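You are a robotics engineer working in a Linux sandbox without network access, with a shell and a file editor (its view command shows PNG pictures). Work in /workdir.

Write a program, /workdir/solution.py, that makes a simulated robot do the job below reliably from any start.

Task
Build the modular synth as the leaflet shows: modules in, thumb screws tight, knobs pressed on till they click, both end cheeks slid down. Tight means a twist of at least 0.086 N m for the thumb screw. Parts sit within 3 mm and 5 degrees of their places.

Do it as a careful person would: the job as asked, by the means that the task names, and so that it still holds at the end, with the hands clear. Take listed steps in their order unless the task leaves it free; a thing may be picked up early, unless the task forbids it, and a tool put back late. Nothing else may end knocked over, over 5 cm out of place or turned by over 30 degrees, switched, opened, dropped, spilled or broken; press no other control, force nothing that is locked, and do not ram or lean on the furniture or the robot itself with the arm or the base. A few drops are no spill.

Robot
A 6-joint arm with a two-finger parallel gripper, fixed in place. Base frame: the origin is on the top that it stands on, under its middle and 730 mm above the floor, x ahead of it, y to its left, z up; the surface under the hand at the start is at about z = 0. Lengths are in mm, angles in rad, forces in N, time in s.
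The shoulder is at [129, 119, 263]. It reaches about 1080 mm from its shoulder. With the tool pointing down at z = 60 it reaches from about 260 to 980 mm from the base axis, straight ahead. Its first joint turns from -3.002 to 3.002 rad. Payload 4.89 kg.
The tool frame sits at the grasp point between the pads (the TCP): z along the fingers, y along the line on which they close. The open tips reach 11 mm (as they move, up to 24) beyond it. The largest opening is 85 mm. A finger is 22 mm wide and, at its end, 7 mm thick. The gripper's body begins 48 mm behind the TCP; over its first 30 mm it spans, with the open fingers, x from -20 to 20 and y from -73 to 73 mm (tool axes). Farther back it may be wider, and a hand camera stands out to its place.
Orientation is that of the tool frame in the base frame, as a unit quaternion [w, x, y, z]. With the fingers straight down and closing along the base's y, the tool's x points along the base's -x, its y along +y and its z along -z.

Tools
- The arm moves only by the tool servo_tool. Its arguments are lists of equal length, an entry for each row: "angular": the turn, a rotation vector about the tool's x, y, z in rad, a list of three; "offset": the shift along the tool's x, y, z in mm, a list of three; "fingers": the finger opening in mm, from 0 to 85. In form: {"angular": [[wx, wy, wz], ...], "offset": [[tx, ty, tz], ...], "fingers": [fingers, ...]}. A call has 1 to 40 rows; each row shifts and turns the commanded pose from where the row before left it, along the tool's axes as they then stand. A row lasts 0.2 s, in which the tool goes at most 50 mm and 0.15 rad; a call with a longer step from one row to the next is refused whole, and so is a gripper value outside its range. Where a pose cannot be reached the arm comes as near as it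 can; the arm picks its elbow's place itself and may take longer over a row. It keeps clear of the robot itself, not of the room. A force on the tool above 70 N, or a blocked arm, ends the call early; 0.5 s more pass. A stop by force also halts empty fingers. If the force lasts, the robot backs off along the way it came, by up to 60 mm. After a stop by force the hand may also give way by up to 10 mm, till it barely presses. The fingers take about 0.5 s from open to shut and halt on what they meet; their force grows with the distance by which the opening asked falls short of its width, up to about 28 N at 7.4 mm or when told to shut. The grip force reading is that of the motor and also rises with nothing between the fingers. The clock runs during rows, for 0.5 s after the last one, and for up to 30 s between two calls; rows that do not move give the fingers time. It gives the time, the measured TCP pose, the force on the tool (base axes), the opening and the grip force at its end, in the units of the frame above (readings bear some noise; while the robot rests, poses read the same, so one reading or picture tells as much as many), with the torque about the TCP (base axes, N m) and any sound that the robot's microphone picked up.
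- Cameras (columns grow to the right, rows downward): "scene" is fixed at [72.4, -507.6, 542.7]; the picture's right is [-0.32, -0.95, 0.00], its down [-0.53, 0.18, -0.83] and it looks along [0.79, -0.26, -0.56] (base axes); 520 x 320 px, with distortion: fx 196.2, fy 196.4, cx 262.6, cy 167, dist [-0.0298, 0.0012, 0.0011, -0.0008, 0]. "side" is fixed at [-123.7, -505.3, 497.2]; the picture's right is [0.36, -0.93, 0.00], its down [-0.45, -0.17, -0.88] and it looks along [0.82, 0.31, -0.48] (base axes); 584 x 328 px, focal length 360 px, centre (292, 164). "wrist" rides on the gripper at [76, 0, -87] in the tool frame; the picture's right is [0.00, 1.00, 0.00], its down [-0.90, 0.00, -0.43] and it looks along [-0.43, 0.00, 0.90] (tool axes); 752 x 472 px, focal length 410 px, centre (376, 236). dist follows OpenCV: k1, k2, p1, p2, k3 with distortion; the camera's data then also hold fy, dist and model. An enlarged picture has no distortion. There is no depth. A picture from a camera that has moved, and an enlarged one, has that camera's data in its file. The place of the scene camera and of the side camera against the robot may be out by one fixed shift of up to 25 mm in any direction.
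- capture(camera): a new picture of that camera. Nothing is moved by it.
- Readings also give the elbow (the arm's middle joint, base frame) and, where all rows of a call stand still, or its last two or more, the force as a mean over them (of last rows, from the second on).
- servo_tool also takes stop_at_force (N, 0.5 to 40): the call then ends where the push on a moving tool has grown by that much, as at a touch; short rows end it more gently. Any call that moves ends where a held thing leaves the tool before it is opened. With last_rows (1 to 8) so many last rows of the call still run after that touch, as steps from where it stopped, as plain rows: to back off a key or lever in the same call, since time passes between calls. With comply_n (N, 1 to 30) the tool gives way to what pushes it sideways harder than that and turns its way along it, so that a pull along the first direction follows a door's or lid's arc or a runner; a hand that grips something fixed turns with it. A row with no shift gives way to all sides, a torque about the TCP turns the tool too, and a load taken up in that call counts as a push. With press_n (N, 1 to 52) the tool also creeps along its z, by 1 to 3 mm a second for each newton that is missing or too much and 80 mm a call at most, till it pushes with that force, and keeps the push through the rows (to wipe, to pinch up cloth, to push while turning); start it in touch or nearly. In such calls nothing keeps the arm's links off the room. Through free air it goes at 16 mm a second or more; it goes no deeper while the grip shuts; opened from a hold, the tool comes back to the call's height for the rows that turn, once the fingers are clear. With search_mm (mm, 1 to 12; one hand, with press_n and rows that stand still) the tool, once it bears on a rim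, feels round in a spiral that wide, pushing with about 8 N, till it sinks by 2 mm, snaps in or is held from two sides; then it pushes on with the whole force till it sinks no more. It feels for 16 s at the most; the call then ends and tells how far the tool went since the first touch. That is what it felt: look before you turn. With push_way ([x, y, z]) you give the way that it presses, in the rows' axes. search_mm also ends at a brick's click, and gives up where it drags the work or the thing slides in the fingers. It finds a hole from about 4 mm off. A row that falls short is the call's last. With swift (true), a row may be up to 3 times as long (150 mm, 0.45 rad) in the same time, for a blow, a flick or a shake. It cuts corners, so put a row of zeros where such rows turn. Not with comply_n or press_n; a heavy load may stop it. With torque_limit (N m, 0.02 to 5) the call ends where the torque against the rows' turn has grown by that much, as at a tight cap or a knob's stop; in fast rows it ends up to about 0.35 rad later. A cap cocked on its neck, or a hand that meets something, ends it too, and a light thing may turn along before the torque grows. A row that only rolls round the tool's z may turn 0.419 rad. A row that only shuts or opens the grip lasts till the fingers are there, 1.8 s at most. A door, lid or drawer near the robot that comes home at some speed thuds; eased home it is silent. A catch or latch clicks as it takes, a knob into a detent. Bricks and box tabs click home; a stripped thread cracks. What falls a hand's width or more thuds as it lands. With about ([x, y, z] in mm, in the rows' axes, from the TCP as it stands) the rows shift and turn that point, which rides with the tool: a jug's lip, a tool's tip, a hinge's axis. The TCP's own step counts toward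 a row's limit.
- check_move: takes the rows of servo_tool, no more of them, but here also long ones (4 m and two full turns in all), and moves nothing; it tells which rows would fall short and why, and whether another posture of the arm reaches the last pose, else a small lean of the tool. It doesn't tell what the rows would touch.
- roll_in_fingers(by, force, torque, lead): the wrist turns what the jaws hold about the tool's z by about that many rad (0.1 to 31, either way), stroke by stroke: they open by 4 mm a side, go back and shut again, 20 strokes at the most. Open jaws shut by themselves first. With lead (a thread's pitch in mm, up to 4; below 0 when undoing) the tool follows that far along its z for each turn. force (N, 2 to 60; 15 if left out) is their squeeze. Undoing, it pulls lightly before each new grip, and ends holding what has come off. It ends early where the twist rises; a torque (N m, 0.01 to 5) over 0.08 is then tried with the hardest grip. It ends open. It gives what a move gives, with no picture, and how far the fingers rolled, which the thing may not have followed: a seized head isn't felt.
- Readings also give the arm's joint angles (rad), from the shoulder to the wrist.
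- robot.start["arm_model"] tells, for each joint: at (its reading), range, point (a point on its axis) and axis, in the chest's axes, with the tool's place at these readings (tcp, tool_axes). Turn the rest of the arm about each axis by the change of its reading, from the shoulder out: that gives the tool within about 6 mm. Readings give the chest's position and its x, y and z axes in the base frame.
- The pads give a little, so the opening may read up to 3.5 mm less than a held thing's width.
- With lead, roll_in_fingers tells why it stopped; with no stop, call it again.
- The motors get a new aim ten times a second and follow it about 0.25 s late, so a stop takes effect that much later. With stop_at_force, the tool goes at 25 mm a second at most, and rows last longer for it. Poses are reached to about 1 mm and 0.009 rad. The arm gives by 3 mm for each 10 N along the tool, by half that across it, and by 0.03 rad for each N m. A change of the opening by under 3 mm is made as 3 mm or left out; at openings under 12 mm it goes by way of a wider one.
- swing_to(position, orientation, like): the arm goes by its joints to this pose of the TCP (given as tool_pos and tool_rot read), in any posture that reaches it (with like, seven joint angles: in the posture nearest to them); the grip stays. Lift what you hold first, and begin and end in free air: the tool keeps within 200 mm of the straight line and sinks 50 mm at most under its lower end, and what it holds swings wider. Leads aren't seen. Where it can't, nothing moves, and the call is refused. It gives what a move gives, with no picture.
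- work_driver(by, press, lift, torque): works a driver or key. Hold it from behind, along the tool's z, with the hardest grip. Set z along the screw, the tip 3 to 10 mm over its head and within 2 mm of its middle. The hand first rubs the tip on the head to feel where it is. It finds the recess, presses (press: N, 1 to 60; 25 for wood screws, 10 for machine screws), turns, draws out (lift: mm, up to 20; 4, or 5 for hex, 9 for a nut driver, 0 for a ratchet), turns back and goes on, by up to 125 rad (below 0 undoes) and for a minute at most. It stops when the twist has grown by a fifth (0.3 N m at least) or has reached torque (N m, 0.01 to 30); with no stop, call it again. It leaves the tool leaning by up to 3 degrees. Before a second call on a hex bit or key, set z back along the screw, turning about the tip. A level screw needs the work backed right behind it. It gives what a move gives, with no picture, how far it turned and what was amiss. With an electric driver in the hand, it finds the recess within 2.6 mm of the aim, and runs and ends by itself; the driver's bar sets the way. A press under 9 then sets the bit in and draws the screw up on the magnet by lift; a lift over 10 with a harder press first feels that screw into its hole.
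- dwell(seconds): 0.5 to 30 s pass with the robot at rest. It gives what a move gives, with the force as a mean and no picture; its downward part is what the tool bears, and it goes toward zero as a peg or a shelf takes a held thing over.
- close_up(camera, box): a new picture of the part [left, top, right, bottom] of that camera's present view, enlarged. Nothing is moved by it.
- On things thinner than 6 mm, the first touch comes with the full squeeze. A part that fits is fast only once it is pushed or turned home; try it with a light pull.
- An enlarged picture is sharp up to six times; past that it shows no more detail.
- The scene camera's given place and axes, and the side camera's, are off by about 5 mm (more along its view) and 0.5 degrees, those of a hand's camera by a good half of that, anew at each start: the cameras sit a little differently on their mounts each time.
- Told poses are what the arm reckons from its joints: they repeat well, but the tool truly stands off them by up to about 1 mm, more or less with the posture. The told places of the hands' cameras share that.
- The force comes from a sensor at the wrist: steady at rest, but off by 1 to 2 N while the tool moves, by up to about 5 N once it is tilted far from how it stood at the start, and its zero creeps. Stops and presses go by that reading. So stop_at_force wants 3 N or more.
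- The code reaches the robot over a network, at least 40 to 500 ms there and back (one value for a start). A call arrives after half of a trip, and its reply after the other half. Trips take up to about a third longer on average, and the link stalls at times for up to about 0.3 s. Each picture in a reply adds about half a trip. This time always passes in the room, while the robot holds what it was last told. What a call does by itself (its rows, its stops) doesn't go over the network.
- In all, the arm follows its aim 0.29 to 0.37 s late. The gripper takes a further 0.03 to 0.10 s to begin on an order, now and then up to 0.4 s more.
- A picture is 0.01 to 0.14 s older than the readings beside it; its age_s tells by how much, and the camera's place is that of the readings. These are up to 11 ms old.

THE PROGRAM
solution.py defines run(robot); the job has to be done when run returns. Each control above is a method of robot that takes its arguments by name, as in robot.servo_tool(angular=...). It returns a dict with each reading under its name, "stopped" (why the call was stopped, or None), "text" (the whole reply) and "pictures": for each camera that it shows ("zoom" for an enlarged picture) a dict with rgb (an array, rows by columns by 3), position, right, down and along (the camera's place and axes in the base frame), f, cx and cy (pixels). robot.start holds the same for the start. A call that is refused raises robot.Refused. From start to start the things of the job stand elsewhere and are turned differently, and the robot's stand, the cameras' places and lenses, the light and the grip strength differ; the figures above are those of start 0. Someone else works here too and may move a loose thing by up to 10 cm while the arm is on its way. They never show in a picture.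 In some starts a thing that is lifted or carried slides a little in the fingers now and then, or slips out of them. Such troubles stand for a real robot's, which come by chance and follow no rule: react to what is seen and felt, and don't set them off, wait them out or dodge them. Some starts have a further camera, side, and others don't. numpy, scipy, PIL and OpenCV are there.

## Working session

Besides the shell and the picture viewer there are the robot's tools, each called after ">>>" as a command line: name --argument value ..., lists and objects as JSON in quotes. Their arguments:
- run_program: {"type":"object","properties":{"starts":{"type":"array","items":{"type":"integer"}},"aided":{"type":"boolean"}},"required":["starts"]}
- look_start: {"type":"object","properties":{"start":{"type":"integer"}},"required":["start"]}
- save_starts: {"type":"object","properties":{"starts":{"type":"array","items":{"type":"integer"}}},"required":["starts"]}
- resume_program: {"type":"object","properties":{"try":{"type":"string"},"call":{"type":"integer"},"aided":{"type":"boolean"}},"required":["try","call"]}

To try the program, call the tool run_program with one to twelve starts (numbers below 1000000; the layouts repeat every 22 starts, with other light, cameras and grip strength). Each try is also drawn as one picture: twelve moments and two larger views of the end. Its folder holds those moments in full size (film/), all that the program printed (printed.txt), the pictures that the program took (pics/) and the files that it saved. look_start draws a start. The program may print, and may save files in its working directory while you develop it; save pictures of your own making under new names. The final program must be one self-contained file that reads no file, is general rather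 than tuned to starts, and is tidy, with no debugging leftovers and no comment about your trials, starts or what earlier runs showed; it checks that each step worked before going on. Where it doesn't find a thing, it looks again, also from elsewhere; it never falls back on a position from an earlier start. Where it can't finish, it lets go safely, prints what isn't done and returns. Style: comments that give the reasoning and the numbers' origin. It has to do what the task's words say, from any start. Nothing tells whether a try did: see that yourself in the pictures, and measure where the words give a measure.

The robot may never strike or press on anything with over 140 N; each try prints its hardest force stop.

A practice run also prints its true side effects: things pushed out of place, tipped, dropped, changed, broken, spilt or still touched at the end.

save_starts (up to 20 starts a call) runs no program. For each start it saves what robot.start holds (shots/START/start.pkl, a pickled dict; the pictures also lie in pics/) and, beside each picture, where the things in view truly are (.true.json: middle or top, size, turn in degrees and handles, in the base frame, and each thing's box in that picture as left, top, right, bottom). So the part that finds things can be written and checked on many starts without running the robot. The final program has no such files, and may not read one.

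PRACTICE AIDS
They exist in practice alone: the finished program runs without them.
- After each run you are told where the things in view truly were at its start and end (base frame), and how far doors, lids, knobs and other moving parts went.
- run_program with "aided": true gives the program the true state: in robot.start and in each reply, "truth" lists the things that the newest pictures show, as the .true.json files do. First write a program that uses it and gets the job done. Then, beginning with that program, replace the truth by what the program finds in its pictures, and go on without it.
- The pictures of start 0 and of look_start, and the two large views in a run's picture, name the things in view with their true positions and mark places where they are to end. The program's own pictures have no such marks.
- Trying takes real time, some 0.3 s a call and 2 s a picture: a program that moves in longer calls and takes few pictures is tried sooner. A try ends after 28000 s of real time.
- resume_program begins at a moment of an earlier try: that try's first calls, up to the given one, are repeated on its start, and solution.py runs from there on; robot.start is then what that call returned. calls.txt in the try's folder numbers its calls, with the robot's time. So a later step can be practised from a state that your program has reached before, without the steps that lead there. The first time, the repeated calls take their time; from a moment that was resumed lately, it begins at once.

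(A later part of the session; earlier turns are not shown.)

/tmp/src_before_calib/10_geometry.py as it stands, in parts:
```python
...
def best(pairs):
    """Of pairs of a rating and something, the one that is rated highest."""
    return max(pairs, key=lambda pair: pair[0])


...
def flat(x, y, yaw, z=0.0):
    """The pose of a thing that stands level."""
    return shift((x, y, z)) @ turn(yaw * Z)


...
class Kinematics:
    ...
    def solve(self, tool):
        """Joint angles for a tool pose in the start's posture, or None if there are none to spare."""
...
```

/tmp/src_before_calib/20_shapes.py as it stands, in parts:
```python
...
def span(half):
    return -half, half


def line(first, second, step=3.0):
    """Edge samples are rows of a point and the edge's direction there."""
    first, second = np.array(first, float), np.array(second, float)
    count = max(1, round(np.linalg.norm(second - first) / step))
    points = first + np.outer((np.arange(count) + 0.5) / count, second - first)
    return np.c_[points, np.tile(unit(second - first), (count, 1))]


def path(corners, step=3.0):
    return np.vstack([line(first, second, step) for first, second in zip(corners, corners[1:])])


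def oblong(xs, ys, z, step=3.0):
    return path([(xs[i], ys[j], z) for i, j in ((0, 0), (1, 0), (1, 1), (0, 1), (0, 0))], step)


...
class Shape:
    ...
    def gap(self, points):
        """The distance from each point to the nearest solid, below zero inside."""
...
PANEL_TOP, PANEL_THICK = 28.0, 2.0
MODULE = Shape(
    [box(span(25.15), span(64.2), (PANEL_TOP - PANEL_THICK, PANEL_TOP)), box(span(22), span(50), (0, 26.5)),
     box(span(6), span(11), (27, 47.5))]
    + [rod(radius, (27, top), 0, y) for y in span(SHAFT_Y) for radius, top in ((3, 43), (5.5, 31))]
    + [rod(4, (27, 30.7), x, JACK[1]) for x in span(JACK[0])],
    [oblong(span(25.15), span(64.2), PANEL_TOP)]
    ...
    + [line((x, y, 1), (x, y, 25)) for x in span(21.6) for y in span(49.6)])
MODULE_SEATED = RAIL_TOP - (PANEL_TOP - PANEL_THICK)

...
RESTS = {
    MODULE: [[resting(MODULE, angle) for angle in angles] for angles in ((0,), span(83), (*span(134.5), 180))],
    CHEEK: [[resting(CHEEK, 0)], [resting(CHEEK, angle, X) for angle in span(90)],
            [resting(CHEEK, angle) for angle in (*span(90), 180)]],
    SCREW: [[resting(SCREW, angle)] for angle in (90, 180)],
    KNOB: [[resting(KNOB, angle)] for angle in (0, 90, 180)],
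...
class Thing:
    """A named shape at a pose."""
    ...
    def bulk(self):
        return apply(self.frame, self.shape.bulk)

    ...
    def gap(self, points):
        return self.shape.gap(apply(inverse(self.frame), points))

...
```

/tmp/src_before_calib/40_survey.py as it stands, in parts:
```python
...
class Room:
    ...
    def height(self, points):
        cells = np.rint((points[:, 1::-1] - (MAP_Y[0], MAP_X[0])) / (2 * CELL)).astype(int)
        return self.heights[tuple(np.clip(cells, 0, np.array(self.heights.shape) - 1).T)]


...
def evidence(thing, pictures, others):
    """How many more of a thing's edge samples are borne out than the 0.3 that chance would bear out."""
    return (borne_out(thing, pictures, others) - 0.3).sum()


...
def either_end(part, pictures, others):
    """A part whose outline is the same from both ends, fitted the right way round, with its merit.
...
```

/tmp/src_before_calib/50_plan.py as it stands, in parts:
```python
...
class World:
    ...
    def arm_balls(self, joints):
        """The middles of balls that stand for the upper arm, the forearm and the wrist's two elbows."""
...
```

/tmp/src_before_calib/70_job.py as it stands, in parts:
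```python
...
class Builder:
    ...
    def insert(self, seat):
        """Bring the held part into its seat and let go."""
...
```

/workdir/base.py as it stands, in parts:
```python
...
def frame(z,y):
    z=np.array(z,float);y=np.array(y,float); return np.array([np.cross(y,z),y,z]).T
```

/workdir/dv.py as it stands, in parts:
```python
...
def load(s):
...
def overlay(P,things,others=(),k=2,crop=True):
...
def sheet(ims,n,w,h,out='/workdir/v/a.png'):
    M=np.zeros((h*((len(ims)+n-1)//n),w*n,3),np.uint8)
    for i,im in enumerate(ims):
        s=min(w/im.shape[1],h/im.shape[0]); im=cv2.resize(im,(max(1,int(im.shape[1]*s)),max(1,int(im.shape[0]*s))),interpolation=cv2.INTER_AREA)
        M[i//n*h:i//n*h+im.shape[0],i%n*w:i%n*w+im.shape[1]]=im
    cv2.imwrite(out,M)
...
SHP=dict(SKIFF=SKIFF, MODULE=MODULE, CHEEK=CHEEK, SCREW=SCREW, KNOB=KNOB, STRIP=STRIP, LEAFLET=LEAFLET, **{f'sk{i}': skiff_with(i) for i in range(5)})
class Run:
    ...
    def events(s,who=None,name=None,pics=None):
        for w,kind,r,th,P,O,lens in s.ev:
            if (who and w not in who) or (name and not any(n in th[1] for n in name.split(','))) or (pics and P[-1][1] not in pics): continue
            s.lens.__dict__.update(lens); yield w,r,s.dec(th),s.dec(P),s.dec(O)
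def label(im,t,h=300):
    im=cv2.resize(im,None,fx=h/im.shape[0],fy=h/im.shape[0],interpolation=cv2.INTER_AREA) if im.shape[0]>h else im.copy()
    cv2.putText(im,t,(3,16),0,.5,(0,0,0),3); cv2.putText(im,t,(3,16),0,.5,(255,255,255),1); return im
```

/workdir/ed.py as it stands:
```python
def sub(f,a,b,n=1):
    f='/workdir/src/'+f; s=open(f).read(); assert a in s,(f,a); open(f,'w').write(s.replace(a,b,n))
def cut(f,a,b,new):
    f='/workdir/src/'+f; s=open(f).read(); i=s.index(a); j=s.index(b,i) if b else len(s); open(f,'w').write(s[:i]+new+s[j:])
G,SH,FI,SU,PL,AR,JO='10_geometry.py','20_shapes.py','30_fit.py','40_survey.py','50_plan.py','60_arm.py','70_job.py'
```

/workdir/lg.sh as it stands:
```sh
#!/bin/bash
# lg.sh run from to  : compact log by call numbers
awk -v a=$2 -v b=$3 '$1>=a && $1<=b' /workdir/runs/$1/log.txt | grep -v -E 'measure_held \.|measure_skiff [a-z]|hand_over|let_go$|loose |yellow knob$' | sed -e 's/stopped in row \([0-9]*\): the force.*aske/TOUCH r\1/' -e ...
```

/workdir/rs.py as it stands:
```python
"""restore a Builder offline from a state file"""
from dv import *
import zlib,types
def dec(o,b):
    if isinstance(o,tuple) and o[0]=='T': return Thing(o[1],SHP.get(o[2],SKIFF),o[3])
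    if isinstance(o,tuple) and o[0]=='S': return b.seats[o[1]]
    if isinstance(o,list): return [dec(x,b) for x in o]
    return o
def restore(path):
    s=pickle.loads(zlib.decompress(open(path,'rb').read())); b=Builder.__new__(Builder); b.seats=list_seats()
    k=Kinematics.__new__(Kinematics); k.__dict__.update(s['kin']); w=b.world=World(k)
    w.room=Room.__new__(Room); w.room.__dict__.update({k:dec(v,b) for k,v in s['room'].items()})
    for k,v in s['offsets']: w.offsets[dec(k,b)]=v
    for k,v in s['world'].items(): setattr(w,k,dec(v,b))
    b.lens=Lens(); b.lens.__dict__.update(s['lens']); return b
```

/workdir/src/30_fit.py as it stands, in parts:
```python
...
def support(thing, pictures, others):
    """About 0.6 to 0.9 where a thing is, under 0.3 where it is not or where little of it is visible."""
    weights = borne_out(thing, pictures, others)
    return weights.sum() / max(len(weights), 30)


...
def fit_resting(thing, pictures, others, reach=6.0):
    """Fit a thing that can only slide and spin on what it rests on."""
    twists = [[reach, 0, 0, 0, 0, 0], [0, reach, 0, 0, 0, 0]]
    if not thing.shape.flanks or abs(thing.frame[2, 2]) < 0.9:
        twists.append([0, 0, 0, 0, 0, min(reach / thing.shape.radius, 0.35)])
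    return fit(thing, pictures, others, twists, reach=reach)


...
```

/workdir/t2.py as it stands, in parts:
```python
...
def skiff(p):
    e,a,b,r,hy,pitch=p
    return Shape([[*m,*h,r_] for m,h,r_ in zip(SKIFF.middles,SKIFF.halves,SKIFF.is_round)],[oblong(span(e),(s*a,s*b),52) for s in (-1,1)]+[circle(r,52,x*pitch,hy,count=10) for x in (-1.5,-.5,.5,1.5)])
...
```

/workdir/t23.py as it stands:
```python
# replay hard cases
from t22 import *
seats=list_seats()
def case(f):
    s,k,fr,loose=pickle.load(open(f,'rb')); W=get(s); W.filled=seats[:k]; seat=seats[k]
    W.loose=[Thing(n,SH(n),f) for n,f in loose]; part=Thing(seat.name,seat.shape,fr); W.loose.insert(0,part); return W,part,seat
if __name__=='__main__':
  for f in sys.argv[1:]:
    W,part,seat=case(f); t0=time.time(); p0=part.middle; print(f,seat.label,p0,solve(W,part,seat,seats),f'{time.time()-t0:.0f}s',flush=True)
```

View /workdir/v/a.png

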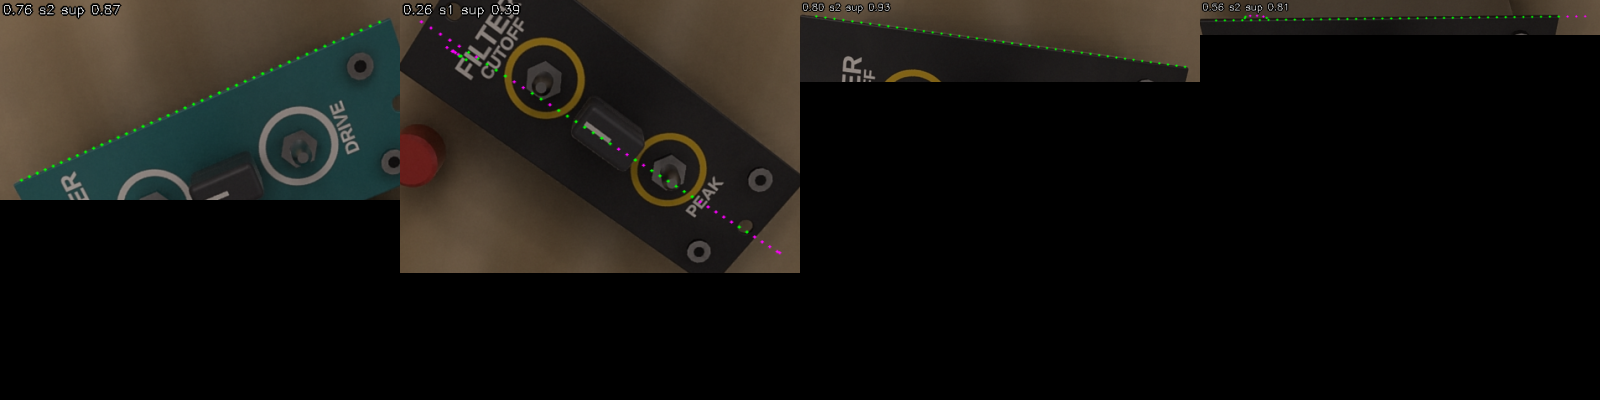

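```bash
cd /workdir && for r in 015 018 020 023 024 027; do f=$(ls runs/${r}_*/solution.py 2>/dev/null | head -1); [ -n "$f" ] && echo $f && grep -n 'under=\|return edges\[' $f; done; cat t31.py | head -50; grep -l 'ODD .*module' runs/*/log.txt | head -30
```

```text
runs/015_start0/solution.py
226:        return edges[~self.hides(eye, edges[:, :3], -0.25 - 0.3 * self.rounding)]
runs/018_start0/solution.py
226:        return edges[~self.hides(eye, edges[:, :3], -0.25 - 0.3 * self.rounding)]
runs/020_start0/solution.py
227:        return edges[~self.hides(eye, edges[:, :3], -0.25 - 0.3 * self.rounding)]
runs/023_start1/solution.py
190:    def __init__(self, solids, edges=(np.zeros((0, 6)),), flanks=(), rounding=0.0, under=()):
237:        return edges[~self.hides(eye, edges[:, :3], -0.25 - 0.3 * self.rounding)]
275:    under=[oblong(span(21.7), span(49.7), z) for z in (0.3, PANEL_TOP - PANEL_THICK)] + [oblong(span(5.7), span(10.7), 47.2)]
runs/024_start27/solution.py
199:    def __init__(self, solids, edges=(np.zeros((0, 6)),), flanks=(), rounding=0.0, under=()):
246:        return edges[~self.hides(eye, edges[:, :3], -0.25 - 0.3 * self.rounding)]
284:    under=[oblong(span(21.7), span(49.7), z) for z in (0.3, PANEL_TOP - PANEL_THICK)] + [oblong(span(5.7), span(10.7), 47.2)]
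runs/027_start45/solution.py
199:    def __init__(self, solids, edges=(np.zeros((0, 6)),), flanks=(), rounding=0.0, under=()):
246:        return edges[~self.hides(eye, edges[:, :3], -0.25 - 0.3 * self.rounding)]
284:    under=[oblong(span(21.7), span(49.7), z) for z in (0.3, PANEL_TOP - PANEL_THICK)] + [oblong(span(5.7), span(10.7), 47.2)]
from t27 import *
import t23
for name,get_ in [('56',lambda:load_case('027_start56',122,['either'])[:3]),('49',lambda:load_case('027_start49',79,['inspect'])[:3])]+[(f,lambda f=f:t23.case(f)) for f in sorted(glob.glob('data/hard_*'))]:
  for c in (1,.4):
    W,part,seat=get_(); W.caution=c; t0=time.time(); n=len(list(itertools.islice(W.any_grasps(part),50))); p0=part.middle
    r=solve(W,part,seat,t23.seats if name[0]=='d' else list_seats()); print(name,c,seat.label,p0,n,r,f'{time.time()-t0:.0f}s',flush=True)
    if 'ok' in r: break
runs/022_start18/log.txt
runs/024_start37/log.txt
```

```bash
cd /workdir && grep -n 'ODD .*module' runs/022_start18/log.txt runs/024_start37/log.txt | cut -c1-140 | tail -30; grep -n 'stage [12]' runs/*/log.txt | grep -E 'oscill|filter|envel|ampli' | cut -c1-200 | head -30
```

```text
runs/022_start18/log.txt:159:  95 p36     250    ODD amplifier module [786.0, -309.0, 21.0] 6.0 135
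runs/024_start37/log.txt:39:  41 p18      95    ODD oscillator module [423.0, -163.0, 25.0] -12.0 82
runs/024_start37/log.txt:70:  70 p30     176    ODD oscillator module [330.0, -159.0, 25.0] -13.0 82
runs/024_start37/log.txt:55:  61 p28     149     either_end 0.57 <oscillator [ 420.  -167.1   24.7] yaw -11.6 z[0.97, -0.2, 0.12]> stage 1
runs/024_start37/log.txt:85:  88 p39     231     either_end 0.00 <oscillator [819.2 140.3  20.9] yaw -91.1 z[-0.01, -0.71, -0.7]> stage 2
runs/024_start37/log.txt:107: 111 p50     293     either_end 0.65 <oscillator [ 328.6 -155.4   24.7] yaw -12.7 z[0.97, -0.22, 0.12]> stage 1
runs/029_start62/log.txt:79:  97 p46     209     either_end 0.80 <oscillator [ 868.6 -297.7   23.7] yaw -167.3> stage 2
runs/029_start62/log.txt:96: 108 p48     246     either_end 0.14 <oscillator [ 904.2 -163.8   20.9] yaw -9.9 z[0.7, -0.12, -0.7]> stage 2
runs/029_start62/log.txt:118: 131 p59     311     either_end 0.81 <oscillator [519.4 -68.8  23.8] yaw -21.3> stage 2
runs/029_start62/log.txt:135: 142 p61     348     either_end 0.09 <oscillator [ 260.5 -525.1   20.9] yaw 80.6 z[-0.12, -0.7, -0.7]> stage 2
runs/029_start62/log.txt:157: 165 p72     415     either_end 0.69 <oscillator [ 926.1 -172.5   20.9] yaw -10.0 z[0.7, -0.12, -0.7]> stage 2
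runs/029_start62/log.txt:174: 176 p74     447     either_end 0.17 <oscillator [574.4 -13.9  24.7] yaw -2.5 z[0.99, -0.04, 0.12]> stage 1
runs/029_start62/log.txt:195: 197 p84     507     either_end 0.72 <oscillator [ 255.8 -558.5   23.7] yaw -99.6> stage 2
runs/029_start62/log.txt:218: 220 p95     601     either_end 0.74 <oscillator [582.7 -20.9  23.8] yaw -2.2> stage 2
runs/029_start62/log.txt:282: 296 p131    759     either_end 0.72 <oscillator [ 255.7 -558.3   23.7] yaw -99.6> stage 2
runs/029_start66/log.txt:100:  80 p34     217     either_end 0.76 <filter [ 843.9 -276.4   23.8] yaw -173.9> stage 2
runs/029_start66/log.txt:117:  91 p36     256     either_end 0.09 <filter [ 297.  -543.2   20.9] yaw -101.0 z[-0.14, -0.7, -0.7]> stage 2
runs/029_start66/log.txt:138: 112 p46     324     either_end 0.26 <filter [ 909.6 -225.7   24.7] yaw -17.4 z[0.95, -0.3, 0.12]> stage 1
runs/029_start66/log.txt:160: 135 p57     395     either_end 0.80 <filter [ 912.  -224.8   23.7] yaw -20.7> stage 2
runs/029_start66/log.txt:177: 146 p59     430     either_end 0.16 <filter [ 947.7 -140.9   20.9] yaw -9.9 z[0.7, -0.12, -0.7]> stage 2
runs/029_start66/log.txt:199: 169 p70     501     either_end 0.56 <filter [ 957.4 -134.8   20.9] yaw 173.4 z[-0.71, 0.08, -0.7]> stage 2
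runs/029_start66/log.txt:222: 192 p81     601     either_end 0.67 <filter [ 292.1 -573.4   23.8] yaw -98.3> stage 2
runs/029_start66/log.txt:244: 213 p91     698     either_end 0.18 <filter [ 956.6 -139.2   24.7] yaw -11.9 z[0.97, -0.2, 0.12]> stage 1
runs/029_start66/log.txt:266: 236 p102    768     either_end 0.53 <filter [ 294.4 -562.    20.9] yaw 81.8 z[0.1, 0.71, -0.7]> stage 2
runs/029_start66/log.txt:289: 259 p113    868     either_end 0.57 <filter [ 957.1 -136.2   20.9] yaw 173.3 z[-0.71, 0.08, -0.7]> stage 2
runs/029_start66/log.txt:312: 282 p124    968     either_end 0.66 <filter [ 292.2 -573.2   23.8] yaw -98.3> stage 2
runs/029_start66/log.txt:334: 303 p134   1065     either_end 0.67 <filter [ 972.4 -140.5   24.7] yaw 173.4 z[0.99, -0.11, 0.12]> stage 1
runs/029_start66/log.txt:360: 328 p146   1144     either_end 0.69 <filter [ 973.4 -139.3   24.7] yaw -6.6 z[0.99, -0.11, 0.12]> stage 1
```

```bash
cd /workdir && cat > /tmp/e.py <<'E'
from ed import *
cut(SH,'    under=[oblong(span(21.7)','MODULE_SEATED','''    under=[oblong(span(25.15), span(64.2), PANEL_TOP - PANEL_THICK), oblong(span(22), span(50), 0),
           oblong(span(6), span(11), 47.5)] + [line((x, y, 1), (x, y, 25)) for x in span(22) for y in span(50)])
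''')
E
./py /tmp/e.py
cat > t41.py <<'E'
from dv import *
ims=[]
for run,pics in (('024_start37',[28,50]),('029_start66',[34,57,70,46,134,146]),('029_start62',[46,72])):
  R=Run(run)
  for w,r,th,P,O in R.events(who=['either'],pics=pics):
    res=[]
    for st,rests in enumerate(RESTS[MODULE]):
        for rest in rests:
            yaw=np.arctan2(th.frame[1,1],th.frame[0,1])-np.pi/2
            g=Thing(th.name,MODULE,flat(*th.bulk[:2],yaw)@rest)
            m,f=either_end(fit_resting(g,P,O,10),P,O); res.append((m,f))
    print(run,P[0].index,' '.join(f'{m:.2f}/{support(f,P,O):.2f}/{evidence(f,P,O):.0f}' for m,f in res))
    m,f=best(res[1:]); ims.append(label(overlay(P[0],[f],O,k=1,crop=False),f'{m:.2f} s{f.stage} sup {support(f,P,O):.2f}',400))
sheet(ims,4,400,252)
E
./py t41.py
```

```text
024_start37 28 0.10/0.21/-24 0.13/0.25/-16 0.45/0.52/46 0.21/0.34/9 0.14/0.33/8 0.14/0.29/-3
024_start37 50 0.07/0.15/-42 0.13/0.26/-15 0.49/0.55/52 0.21/0.33/7 0.15/0.35/11 0.15/0.29/-2
029_start66 34 0.02/0.73/116 0.15/0.24/-22 0.32/0.46/34 0.29/0.34/9 0.18/0.24/-15 0.37/0.42/28
029_start66 46 0.58/0.71/109 0.16/0.24/-23 0.28/0.41/18 0.32/0.37/17 0.25/0.30/1 0.43/0.47/42
029_start66 57 0.59/0.73/118 0.32/0.46/35 0.16/0.24/-20 0.23/0.28/-4 0.32/0.36/15 0.38/0.43/30
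029_start66 70 0.35/0.59/77 0.18/0.26/-10 0.22/0.29/-3 0.18/0.28/-4 0.32/0.43/29 0.39/0.50/48
029_start66 134 0.42/0.61/84 0.21/0.27/-7 0.24/0.32/5 0.32/0.42/27 0.21/0.30/-1 0.37/0.48/43
029_start66 146 0.40/0.61/83 0.25/0.32/6 0.28/0.38/20 0.19/0.30/-1 0.29/0.39/22 0.37/0.48/42
029_start62 46 0.04/0.40/27 0.13/0.23/-27 0.26/0.34/8 0.31/0.37/16 0.20/0.24/-14 0.45/0.49/48
029_start62 72 0.02/0.37/20 0.25/0.35/11 0.20/0.25/-18 0.20/0.25/-11 0.31/0.37/17 0.37/0.42/29
```

View /workdir/v/a.png

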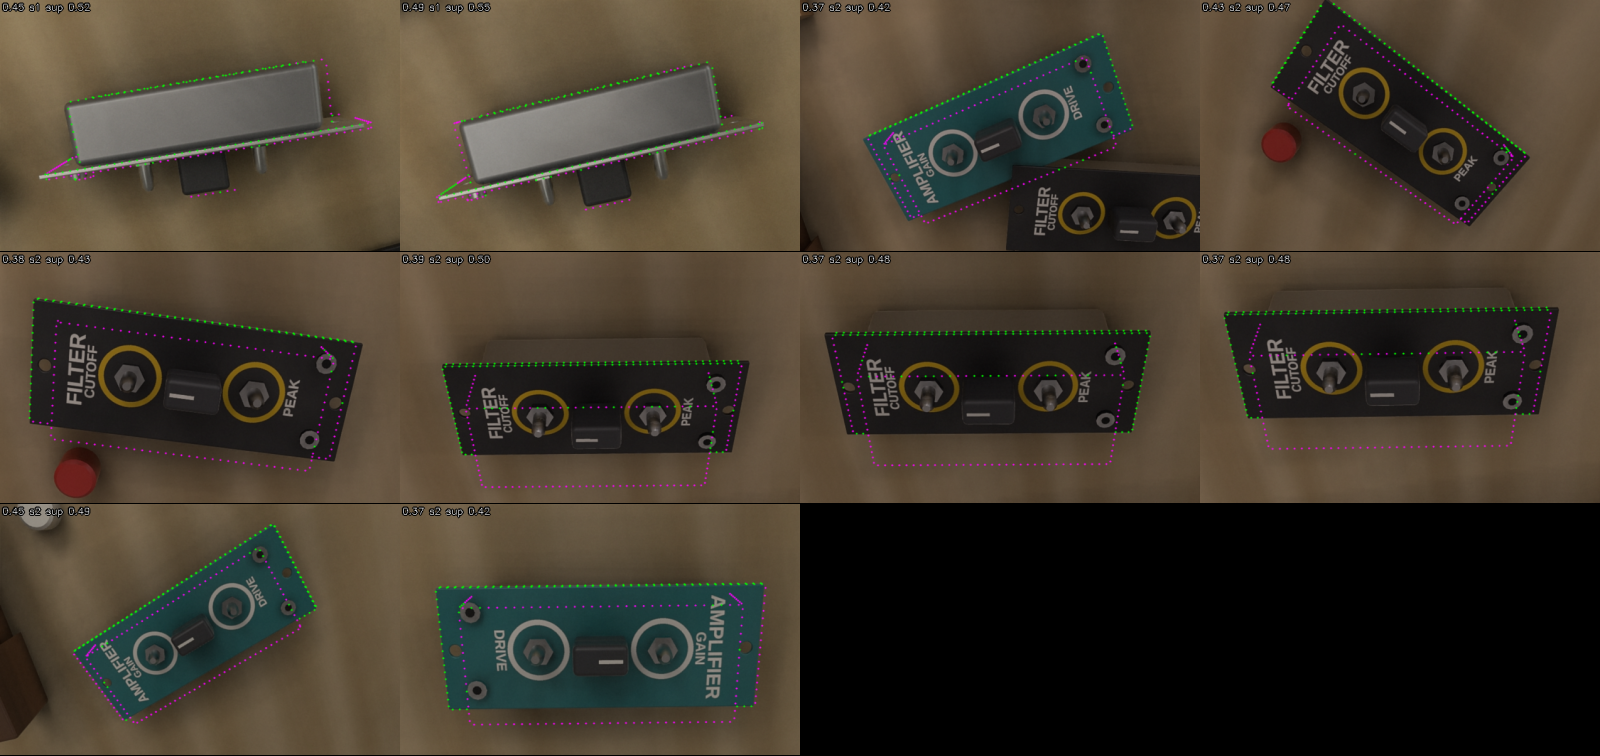

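```bash
cd /workdir && ./lg.sh 029_start61 225 262 175 | grep -v 'support\|refit\|skiff <' | head -75; echo ...; ./lg.sh 029_start61 303 320 230
```

```text
 225 p66 822 ~servo n9 f4.0 -> [481.1, -153.5, 82.9] w16.1 F[0.7, -0.1, 1.1] TOUCH r8
 225 p66 822 measure_hole thumb screw of the envelope
 226 p67 822 fit_held 0.84 moved 0.4 0.0deg
 226 p67 822 held [10.5 0.2 32.5] [-0.764, -0.011, -0.645] <screw [ 493.8 -166.4 65.8] yaw -44.9> TRUE [494.0, -167.0, 66.0] yaw 141.0 tilt 4
 226 p67 822 hole [ 0.6 -2.1 -0.7]
 227 p67 824 ~servo n5 f -> [481.0, -163.2, 85.2] w16.1 F[0.5, 1.0, 0.0] 
 228 p67 826 ~servo n7 f6.0 -> [480.9, -162.9, 82.9] w16.1 F[0.5, 1.0, 1.2] TOUCH r6
 229 p67 827 ~servo n3 f -> [481.0, -162.9, 87.0] w16.1 F[-0.1, 0.5, -0.4] 
 229 p67 827 -> False height 13.3
 229 p67 827 thread thumb screw of the envelope (0, -1)
 230 p67 828 ~servo n2 f8.0 -> [481.2, -153.7, 88.4] w16.1 F[0.3, 0.0, -0.8] 
 231 p67 830 ~servo n9 f4.0 -> [481.2, -153.6, 82.9] w16.1 F[0.7, 0.2, 1.6] TOUCH r7
 231 p67 830 measure_hole thumb screw of the envelope
 232 p68 830 fit_held 0.83 moved 0.3 0.1deg
 232 p68 830 held [10.2 0. 32.5] [-0.764, -0.013, -0.645] <screw [ 493.8 -166.6 65.9] yaw -45.0> TRUE [494.0, -167.0, 66.0] yaw 141.0 tilt 3
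 232 p68 830 hole [ 0.6 -2. -0.6]
 233 p68 833 ~servo n5 f -> [482.2, -162.6, 85.5] w16.1 F[0.2, 0.9, -0.2] 
 234 p68 834 ~servo n7 f6.0 -> [482.2, -162.3, 82.7] w16.1 F[0.9, 0.6, 1.4] TOUCH r6
 235 p68 836 ~servo n3 f -> [482.2, -162.5, 88.0] w16.1 F[0.8, 0.3, -0.3] 
 235 p68 836 -> False height 14.6
 235 p68 836 thread thumb screw of the envelope (1.3, 1.3)
 236 p68 837 ~servo n2 f8.0 -> [481.3, -153.9, 88.9] w16.1 F[0.6, -0.1, 0.0] 
 237 p68 840 ~servo n10 f4.0 -> [481.2, -153.7, 82.8] w16.1 F[0.8, 0.0, 1.7] TOUCH r8
 237 p68 840 measure_hole thumb screw of the envelope
 238 p69 840 fit_held 0.84 moved 0.7 0.1deg
 238 p69 840 held [10.7 0.2 32. ] [-0.765, -0.013, -0.644] <screw [ 493.5 -166.2 65.9] yaw -45.0> TRUE [494.0, -168.0, 66.0] yaw 141.0 tilt 4
 238 p69 840 hole [ 1. -1.8 -0.6]
 239 p69 842 ~servo n4 f -> [481.2, -162.3, 85.9] w16.1 F[0.8, 0.7, -0.2] 
 240 p69 844 ~servo n7 f6.0 -> [481.0, -162.1, 82.8] w16.1 F[0.6, 0.7, 0.9] TOUCH r6
 241 p69 845 ~servo n3 f -> [480.9, -162.1, 87.2] w16.1 F[0.7, 0.5, -0.5] 
 241 p69 845 -> False height 13.9
 241 p69 845 thread thumb screw of the envelope (-1.3, -1.3)
 242 p69 846 ~servo n2 f8.0 -> [481.7, -153.3, 88.0] w16.1 F[0.4, -0.3, 0.0] 
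 243 p69 848 ~servo n9 f4.0 -> [481.7, -154.2, 82.6] w16.1 F[0.7, -0.1, 0.8] TOUCH r6
 243 p69 848 measure_hole thumb screw of the envelope
 244 p70 848 fit_held 0.83 moved 0.4 0.0deg
 244 p70 848 held [10.3 0.3 32. ] [-0.765, -0.013, -0.644] <screw [ 494.3 -166.9 66.1] yaw -45.1> TRUE [494.0, -168.0, 66.0] yaw 141.0 tilt 4
 244 p70 848 hole [ 0.7 -2. -0.4]
 245 p70 850 ~servo n5 f -> [483.6, -163.9, 85.8] w15.6 F[0.4, 0.7, -0.5] 
 246 p70 852 ~servo n7 f6.0 -> [483.3, -163.8, 82.8] w15.6 F[0.5, 0.1, 0.9] TOUCH r6
 247 p70 854 ~servo n3 f -> [483.5, -164.1, 87.6] w15.6 F[0.7, 0.1, -0.4] 
 247 p70 854 -> False height 14.4
 247 p70 854 thread thumb screw of the envelope (1.3, -1.3)
 248 p70 855 ~servo n3 f8.0 -> [481.1, -154.2, 87.1] w15.6 F[0.4, -0.4, 0.0] 
 249 p70 857 ~servo n9 f4.0 -> [481.3, -154.4, 83.1] w15.6 F[0.7, -0.2, 1.3] TOUCH r7
 249 p70 857 measure_hole thumb screw of the envelope
 250 p71 857 fit_held 0.84 moved 0.9 0.1deg
 250 p71 857 held [11.2 0.2 31.8] [-0.766, -0.012, -0.643] <screw [ 493.2 -166.6 65.9] yaw -45.1> TRUE [494.0, -168.0, 66.0] yaw 141.0 tilt 3
 250 p71 857 hole [ 0.5 -1.9 -0.6]
 251 p71 859 ~servo n4 f -> [484.3, -162.0, 85.7] w15.6 F[0.7, 0.8, -0.1] 
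 252 p71 861 ~servo n7 f6.0 -> [483.9, -161.7, 82.8] w15.6 F[0.3, 0.1, 1.9] TOUCH r6
 253 p71 862 ~servo n3 f -> [483.9, -161.6, 87.9] w15.6 F[0.1, 0.1, -0.2] 
 253 p71 862 -> False height 14.3
 253 p71 862 thread thumb screw of the envelope (-1.3, 1.3)
 254 p71 864 ~servo n2 f8.0 -> [481.5, -154.9, 88.4] w15.6 F[0.7, -0.2, -0.2] 
 255 p71 866 ~servo n9 f4.0 -> [481.4, -155.1, 82.7] w15.6 F[0.5, 0.1, 1.1] TOUCH r7
 255 p71 866 measure_hole thumb screw of the envelope
 256 p72 866 fit_held 0.83 moved 0.4 0.0deg
 256 p72 866 held [10.9 0.4 31.7] [-0.766, -0.013, -0.642] <screw [ 493.6 -167.4 65.9] yaw -45.1> TRUE [494.0, -169.0, 66.0] yaw 141.0 tilt 4
 256 p72 866 hole [ 0.9 -1.9 -0.6]
 257 p72 868 ~servo n5 f -> [481.4, -164.5, 85.6] w15.6 F[0.4, 0.3, -0.3] 
 258 p72 870 ~servo n7 f6.0 -> [481.5, -164.5, 82.7] w15.6 F[0.7, 0.1, 0.5] TOUCH r6
 259 p72 871 ~servo n3 f -> [481.3, -164.2, 87.4] w15.6 F[0.8, 0.3, -0.3] 
 259 p72 871 -> False height 14.2
 259 p72 871 !!! Trouble the thumb screw of the envelope does not go in
 259 p72 871 withdraw
 260 p72 875 ~servo n15 f12.0 -> [481.3, -164.3, 156.7] w15.6 F[0.3, 0.0, -0.7] 
 260 p72 875 survey
 261 p72 880 ~servo n18 f -> [254.5, -99.4, 380.4] w15.6 F[0.4, -0.6, -2.4] 
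 262 p73 880 ODD thumb screw [248.0, -98.0, 355.0] 177.0 58
...
 303 p92 982 ~servo n13 f -> [678.6, -318.0, 112.4] w33.5 F[0.7, -0.7, -1.1] 
 304 p93 982 merit 0.70 in take
 305 p93 987 ~servo n19 f4.0 -> [679.0, -318.3, 28.1] w33.5 F[0.9, -0.8, -1.1] 
 306 p93 989 ~servo n3 f -> [679.0, -318.3, 28.2] w23.9 F[0.5, -0.7, -0.6] 
 307 p93 991 ~servo n9 f -> [678.4, -318.4, 110.0] w23.9 F[1.1, -0.7, -2.7] 
 307 p93 991 put_down .
 308 p93 998 ~servo n28 f -> [747.1, -181.9, 58.0] w23.9 F[0.6, -0.9, -1.1] 
 309 p93 1002 ~servo n18 f4.0 -> [747.3, -182.0, 29.1] w23.9 F[1.0, -0.7, 0.4] stopped in row 17: the force on the tool changed by as much as was ask
 310 p93 1004 ~servo n3 f -> [747.2, -182.0, 29.1] w32.0 F[0.3, -0.6, -0.2] 
 311 p93 1006 ~servo n7 f -> [747.0, -181.9, 98.5] w32.0 F[0.6, -0.5, -1.8] 
 311 p93 1006 inspect <screw [ 742.8 -184.6 7.9] yaw 121.3 z[-0.52, 0.85, 0.0]>
 312 p93 1011 ~servo n19 f -> [755.8, -187.8, 160.4] w85.3 F[0.5, -0.7, -1.7] 
 313 p94 1011 best_of 0.63 screw
 313 p94 1011 best_of 0.39 screw
 313 p94 1011 best_of 0.63 screw
 313 p94 1011 best_of 0.38 screw
 313 p94 1011 -> True <screw [ 744.1 -183.8 7.9] yaw 121.4 z[-0.52, 0.85, 0.0]> TRUE [743.0, -185.0, 8.0] yaw 35.0 tilt 91
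 313 p94 1011 take <screw [ 744.1 -183.8 7.9] yaw 121.4 z[-0.52, 0.85, 0.0]> grasp(tilt 45 w16 o32 askew False)
 314 p94 1018 ~servo n24 f -> [717.9, -140.2, 104.2] w32.5 F[1.2, -0.3, 0.2] 
 315 p95 1018 merit 0.65 in take
 316 p95 1022 ~servo n19 f4.0 -> [735.0, -168.3, 30.8] w32.5 F[0.6, -0.2, 0.4] 
 317 p95 1024 ~servo n3 f -> [736.2, -168.8, 33.5] w15.6 F[0.6, -0.5, -0.2] stopped in row 2: the arm was blocked (forearm on something outside); 
 317 p95 1024 !!! Blocked a move was stopped: stopped in row 2: the arm was blocked (forearm on something outside); the commanded pose is now the measured one
 317 p95 1024 withdraw
 318 p95 1028 ~servo n15 f12.0 -> [736.3, -168.6, 103.8] w15.6 F[1.0, 0.4, -0.6] 
 318 p95 1028 survey
 319 p95 1032 ~servo n18 f -> [285.5, -95.6, 379.4] w85.3 F[0.6, -1.1, -1.7] 
```

```bash
cd /workdir && grep -n '^ *31[5-8]\b' runs/029_start61/calls.txt | cut -c1-300; ls runs/029_start61/film runs/029_start61/*.pkl; cat > /tmp/t.py <<'E'
import sys; sys.path.insert(0,'/workdir')
from rs import *
R=Run('029_start61'); b=restore(sorted(glob.glob(R.d+'/state_*'))[6]); W=b.world
w,r,th,P,O=next(R.events(who=['take'],pics=[95]))
tool=P[0].tool.copy(); tool[:3,3]=[735,-168.3,30.8]
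j=W.kinematics.solve(tool); print(tool,j)
for x in W.arm_balls(j): print(x, W.room.height(x))
print(W.skiff.middle,W.room.far,W.room.side,W.room.leaflet.frame[:3,3])
for o in O: print(o.name,o.middle)
E
./py /tmp/t.py
```

```text
315:315 1017.7 s close_up
316:316 1022.5 s servo_tool
317:317 1023.5 s servo_tool
318:318 1027.5 s servo_tool
runs/029_start61/events.pkl
runs/029_start61/state_0000_build.pkl
runs/029_start61/state_0049_build.pkl
runs/029_start61/state_0078_build.pkl
runs/029_start61/state_0107_build.pkl
runs/029_start61/state_0125_build.pkl
runs/029_start61/state_0152_build.pkl
runs/029_start61/state_0179_build.pkl
runs/029_start61/state_0376_build.pkl
runs/029_start61/state_0607_build.pkl
runs/029_start61/state_0631_build.pkl
runs/029_start61/state_0655_build.pkl
runs/029_start61/state_0679_build.pkl
runs/029_start61/state_0703_build.pkl
runs/029_start61/state_0756_build.pkl
runs/029_start61/state_0780_build.pkl
runs/029_start61/state_0804_build.pkl
runs/029_start61/state_0857_build.pkl
runs/029_start61/state_0877_build.pkl

runs/029_start61/film:
00_0s.png
01_41s.png
02_135s.png
03_193s.png
04_270s.png
05_476s.png
06_850s.png
07_1213s.png
08_1529s.png
09_1819s.png
10_2242s.png
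11_2540s.png
[[   0.37   -0.85    0.37  735.  ]
 [  -0.6    -0.52   -0.6  -168.3 ]
 [   0.71    0.     -0.71   30.8 ]
 [   0.      0.      0.      1.  ]] [-0.27  0.96  1.81  3.4   2.08 -2.56]
[[ 95.52 129.21 263.  ]
 [143.34 116.06 298.04]
 [191.15 102.91 333.07]
 [238.97  89.77 368.11]
 [286.79  76.62 403.14]
 [334.6   63.48 438.18]
 [382.42  50.33 473.21]
 [430.24  37.19 508.25]] [  0. 292.   0.   0.   0.   0.   0.   0.]
[[ 434.1  -102.85  403.94]
 [ 453.79 -108.26  351.79]
 [ 473.48 -113.67  299.63]
 [ 493.17 -119.09  247.48]
 [ 512.86 -124.5   195.33]
 [ 532.55 -129.92  143.17]
 [ 525.93 -154.02  143.17]] [0. 0. 0. 0. 0. 0. 0.]
[[548.46 -72.06 143.17]
 [568.08  -0.71 143.17]
 [548.58   4.65 128.47]
 [646.06 -22.15 201.99]
 [636.87  -7.05 219.68]] [0. 0. 0. 0. 0.]
[ 553.08 -199.01   26.49] 994.0 -694.0 [ 592.75 -477.63    0.  ]
leaflet [ 588.13 -594.29  106.64]
skiff [ 552.62 -199.33   26.49]
strip [ 556.97 -418.94    9.  ]
red knob [ 264.97 -348.37    8.5 ]
yellow knob [ 329.63 -344.38    8.5 ]
blue knob [ 207.4  -518.61    8.5 ]
red knob [ 833.81 -100.16    8.5 ]
cheek [ 763.11 -332.98   28.  ]
white knob [ 246.36 -459.9     8.5 ]
blue knob [ 853.68 -307.07    8.5 ]
cheek [ 315.26 -411.94   28.  ]
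white knob [ 176.52 -206.58    9.32]
screw [ 402.22 -190.99    7.9 ]
white knob [ 665.63 -278.65    8.5 ]
yellow knob [ 731.64 -413.8     8.5 ]
white knob [ 127.08 -328.13    8.5 ]
oscillator [ 553.03 -276.42   50.11]
filter [ 552.58 -225.1    50.2 ]
envelope [ 552.64 -173.44   50.29]
amplifier [ 552.46 -122.42   50.38]
screw [ 494.04 -276.45   56.32]
screw [ 493.75 -225.3    56.41]
```

View /workdir/runs/029_start61/film.png

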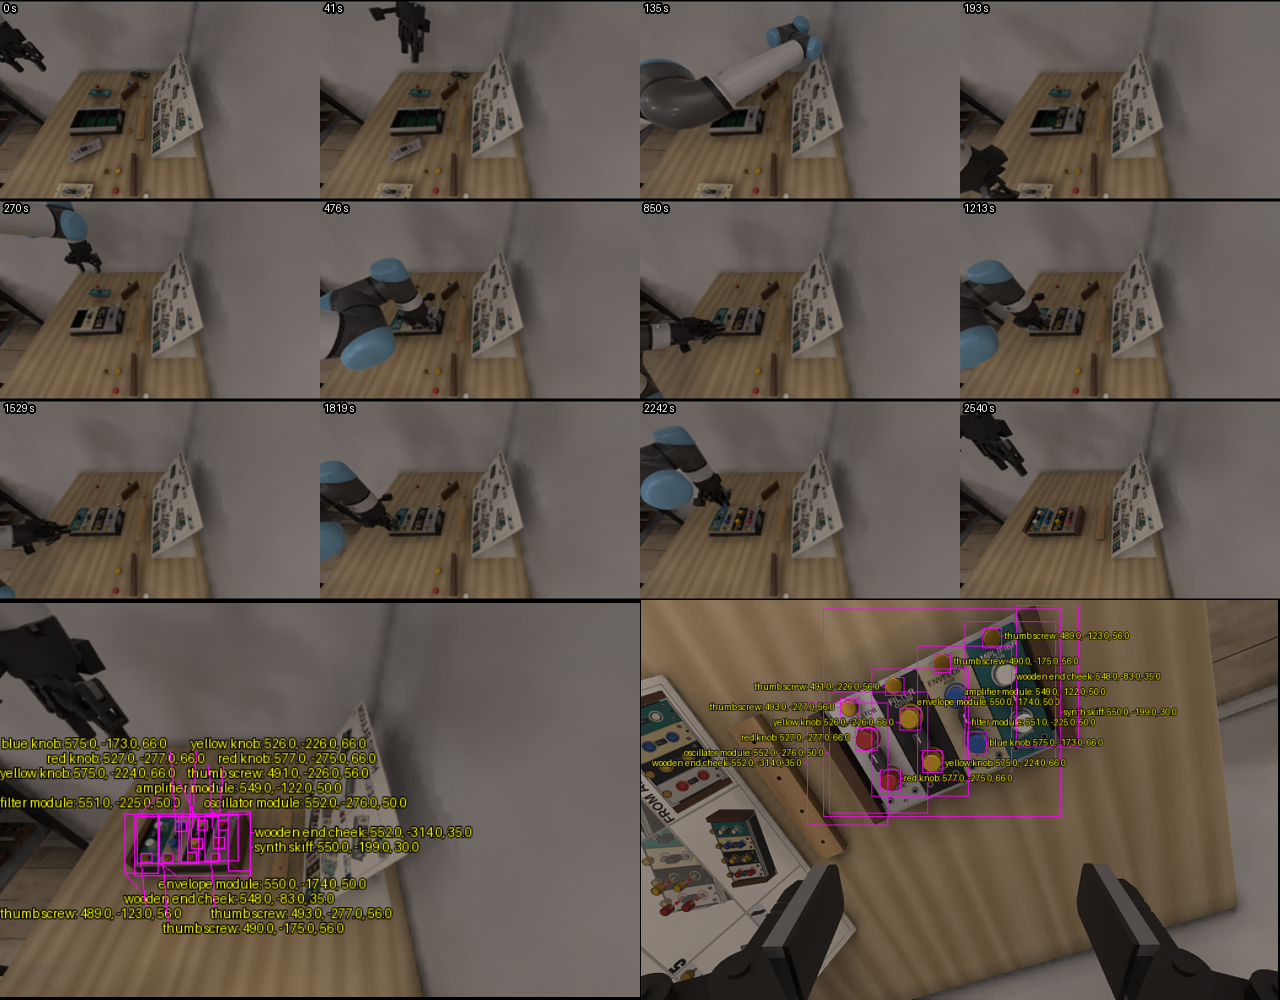

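```bash
cd /workdir && grep -n 'skiff <\|lens' runs/029_start61/log.txt | awk '$2>170 && $2<420' | sed -e 's/  */ /g' | cut -c1-130; cat > /tmp/t.py <<'E'
import pickle,numpy as np
s=pickle.load(open('/workdir/shots/0/start.pkl','rb')) if __import__('os').path.exists('/workdir/shots/0/start.pkl') else None
print(s['arm_model'])
E
./py /tmp/t.py
```

```text
361: 172 p56 554 skiff <skiff [ 554.3 -199.7 26.5] yaw 91.0> seat <screw [ 495.8 -226.6 56.4] yaw 91.1>
371: 179 p57 728 skiff <skiff [ 553.1 -199. 26.5] yaw 90.1> seat <screw [ 494.2 -225. 56.4] yaw 90.2>
429: 199 p62 780 skiff <skiff [ 552.6 -199.3 26.5] yaw 90.1> seat <screw [ 493.7 -173.6 56.5] yaw 90.0>
575: 280 p82 904 lens [ 1. -3. -2.5] skiff <skiff [ 552.6 -199.3 26.5] yaw 90.1> far 994.0 leaflet [ 588.6 -477.1]
595: 300 p91 959 lens [ 1. -3. -2.5] skiff <skiff [ 552.6 -199.3 26.5] yaw 90.1> far 996.0 leaflet [ 587.7 -475. ]
657: 338 p105 1056 lens [ 1. -3. -2.5] skiff <skiff [ 552.6 -199.3 26.5] yaw 90.1> far 994.0 leaflet [ 595.4 -479.9]
713: 358 p110 1128 skiff <skiff [ 552.9 -199.1 26.5] yaw 90.5> seat <screw [ 494.4 -174.1 56.5] yaw 90.6>
733: 367 p112 1143 skiff <skiff [ 552.3 -199.4 26.5] yaw 90.2> seat <screw [ 493.5 -174.1 56.5] yaw 90.3>
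742: 369 p113 1146 skiff <skiff [ 551.6 -199.8 26.5] yaw 90.0> seat <screw [ 493. -174.2 56.5] yaw 90.2>
752: 376 p114 1311 skiff <skiff [ 551.5 -199.3 26.5] yaw 90.3> seat <screw [ 492.7 -174.1 56.5] yaw 90.4>
784: 385 p117 1338 skiff <skiff [ 550.2 -198.5 26.5] yaw 90.2> seat <screw [ 491.4 -122.5 56.6] yaw 90.2>
{'at': [-0.52639, -0.05253, 0.0, 1.97187, 1.91969, 1.57115, -0.52744], 'range': [[-2.96706, 2.96706], [-1.65806, 1.95477], [0.0, 0.0], [0.03491, 2.86234], [-1.15192, 4.76475], [-2.96706, 2.96706], [-3.05433, 3.05433]], 'point': [[60.0, 0.0, 0.0], [129.3, 119.3, 0.0], [129.3, 119.3, 0.0], [44.2, 17.3, 424.4], [362.8, -167.8, 290.6], [426.6, -58.0, 290.6], [513.1, -108.3, 190.6]], 'axis': [[0.0, 0.0, 1.0], [0.5024, 0.8646, 0.0], [0.0, 0.0, 0.0], [0.5024, 0.8646, 0.0], [-0.5024, -0.8646, 0.0], [-0.8646, 0.5024, -0.0003], [0.0001, -0.0005, -1.0]], 'slides': [False, False, False, False, False, False, False], 'tcp': [513.1, -108.4, 48.6], 'tool_axes': [[-1.0, -0.001, -0.0001], [-0.001, 1.0, -0.0005], [0.0001, -0.0005, -1.0]]}
```

```bash
cd /workdir && grep -h 'blocked (' runs/*/log.txt | grep '~' | sed -e 's/  */ /g' | cut -c1-170; cat > t42.py <<'E'
from rs import *
import re
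rows=[]
for d in sorted(glob.glob('runs/02[3479]_start*')):
    try: ev=pickle.load(open(d+'/events.pkl','rb')); b=restore(sorted(glob.glob(d+'/state_*'))[1])
    except Exception as e: continue
    W=b.world; t=open(d+'/log.txt').read()
    for w,kind,r,th,P,O,lens in ev:
        if w not in ('take','held'): continue
        tool=P[0][2].copy()
        if w=='take':
            m=re.search(r'^ *\d+ p%d .*~servo n\d+ f4.0 -> \[(.*?)\]'%P[0][1],t,re.M)
            if not m: continue
            tool[:3,3]=[float(v) for v in m[1].split(',')]
        j=W.kinematics.solve(tool)
        if j is None: continue
        up,fore,wrist=W.arm_balls(j); B=np.vstack([fore[-2:],wrist])
        things=[Thing(o[1],SHP[o[2]],o[3]) for o in O]+[W.skiff]
        g=np.min([x.gap(B) for x in things]+[B[:,2]],axis=0); k=things[int(np.argmin([x.gap(B).min() for x in things]))].name
        rows.append((g.min(),d[5:],P[0][1],g.round().tolist(),k,B[0].round()))
for r in sorted(rows,key=lambda r:r[0])[:25]: print(*r[1:])
E
./py t42.py
```

```text
 317 p95 1024 ~servo n3 f -> [736.2, -168.8, 33.5] w15.6 F[0.6, -0.5, -0.2] stopped in row 2: the arm was blocked (forearm on something outside); 
024_start38 195 [69.0, 52.0, 89.0, 86.0, 83.0, 140.0, 158.0] leaflet [ 681. -484.  124.]
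027_start45 43 [98.0, 109.0, 71.0, 67.0, 55.0, 126.0, 142.0] oscillator [ 584. -252.  137.]
023_start6 91 [55.0, 57.0, 77.0, 102.0, 89.0, 149.0, 164.0] oscillator [ 645. -293.  125.]
023_start9 95 [71.0, 56.0, 98.0, 98.0, 82.0, 166.0, 181.0] skiff [609.  18.  98.]
023_start1 71 [96.0, 107.0, 70.0, 68.0, 56.0, 127.0, 142.0] oscillator [ 587. -252.  138.]
024_start35 50 [72.0, 56.0, 108.0, 153.0, 167.0, 99.0, 102.0] leaflet [ 561. -492.  213.]
029_start67 52 [95.0, 105.0, 69.0, 68.0, 57.0, 126.0, 141.0] oscillator [ 589. -250.  138.]
024_start37 89 [78.0, 65.0, 110.0, 150.0, 170.0, 68.0, 58.0] leaflet [ 451. -496.  244.]
023_start1 55 [74.0, 58.0, 111.0, 156.0, 173.0, 91.0, 95.0] leaflet [ 634. -563.  258.]
029_start59 41 [79.0, 65.0, 111.0, 150.0, 171.0, 68.0, 58.0] leaflet [ 449. -496.  243.]
029_start57 41 [74.0, 58.0, 110.0, 156.0, 169.0, 101.0, 104.0] leaflet [ 563. -491.  213.]
027_start50 84 [59.0, 59.0, 80.0, 105.0, 93.0, 150.0, 164.0] oscillator [ 648. -294.  128.]
027_start47 50 [96.0, 111.0, 75.0, 66.0, 59.0, 126.0, 142.0] envelope [ 495. -246.  132.]
024_start39 131 [231.0, 252.0, 185.0, 141.0, 164.0, 66.0, 59.0] leaflet [ 174. -536.  282.]
023_start3 63 [96.0, 111.0, 76.0, 66.0, 60.0, 126.0, 142.0] envelope [ 497. -247.  133.]
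027_start52 79 [67.0, 60.0, 88.0, 129.0, 112.0, 163.0, 178.0] amplifier [ 534. -227.  129.]
023_start1 111 [78.0, 61.0, 114.0, 116.0, 98.0, 167.0, 181.0] leaflet [ 685. -485.  132.]
027_start51 102 [79.0, 61.0, 115.0, 105.0, 83.0, 167.0, 184.0] leaflet [ 731. -443.  163.]
023_start8 91 [68.0, 62.0, 90.0, 131.0, 115.0, 165.0, 180.0] amplifier [ 535. -227.  131.]
023_start12 59 [77.0, 68.0, 97.0, 77.0, 62.0, 102.0, 105.0] skiff [ 352. -427.  122.]
024_start28 94 [63.0, 63.0, 84.0, 108.0, 95.0, 155.0, 170.0] oscillator [ 648. -294.  132.]
027_start49 90 [81.0, 64.0, 123.0, 174.0, 178.0, 145.0, 164.0] leaflet [ 704. -482.  227.]
027_start46 49 [68.0, 64.0, 87.0, 123.0, 119.0, 160.0, 180.0] filter [ 667. -265.  137.]
024_start35 133 [81.0, 64.0, 121.0, 170.0, 182.0, 121.0, 127.0] leaflet [ 688. -515.  275.]
027_start47 80 [79.0, 64.0, 113.0, 156.0, 177.0, 74.0, 65.0] leaflet [ 536. -536.  227.]
```

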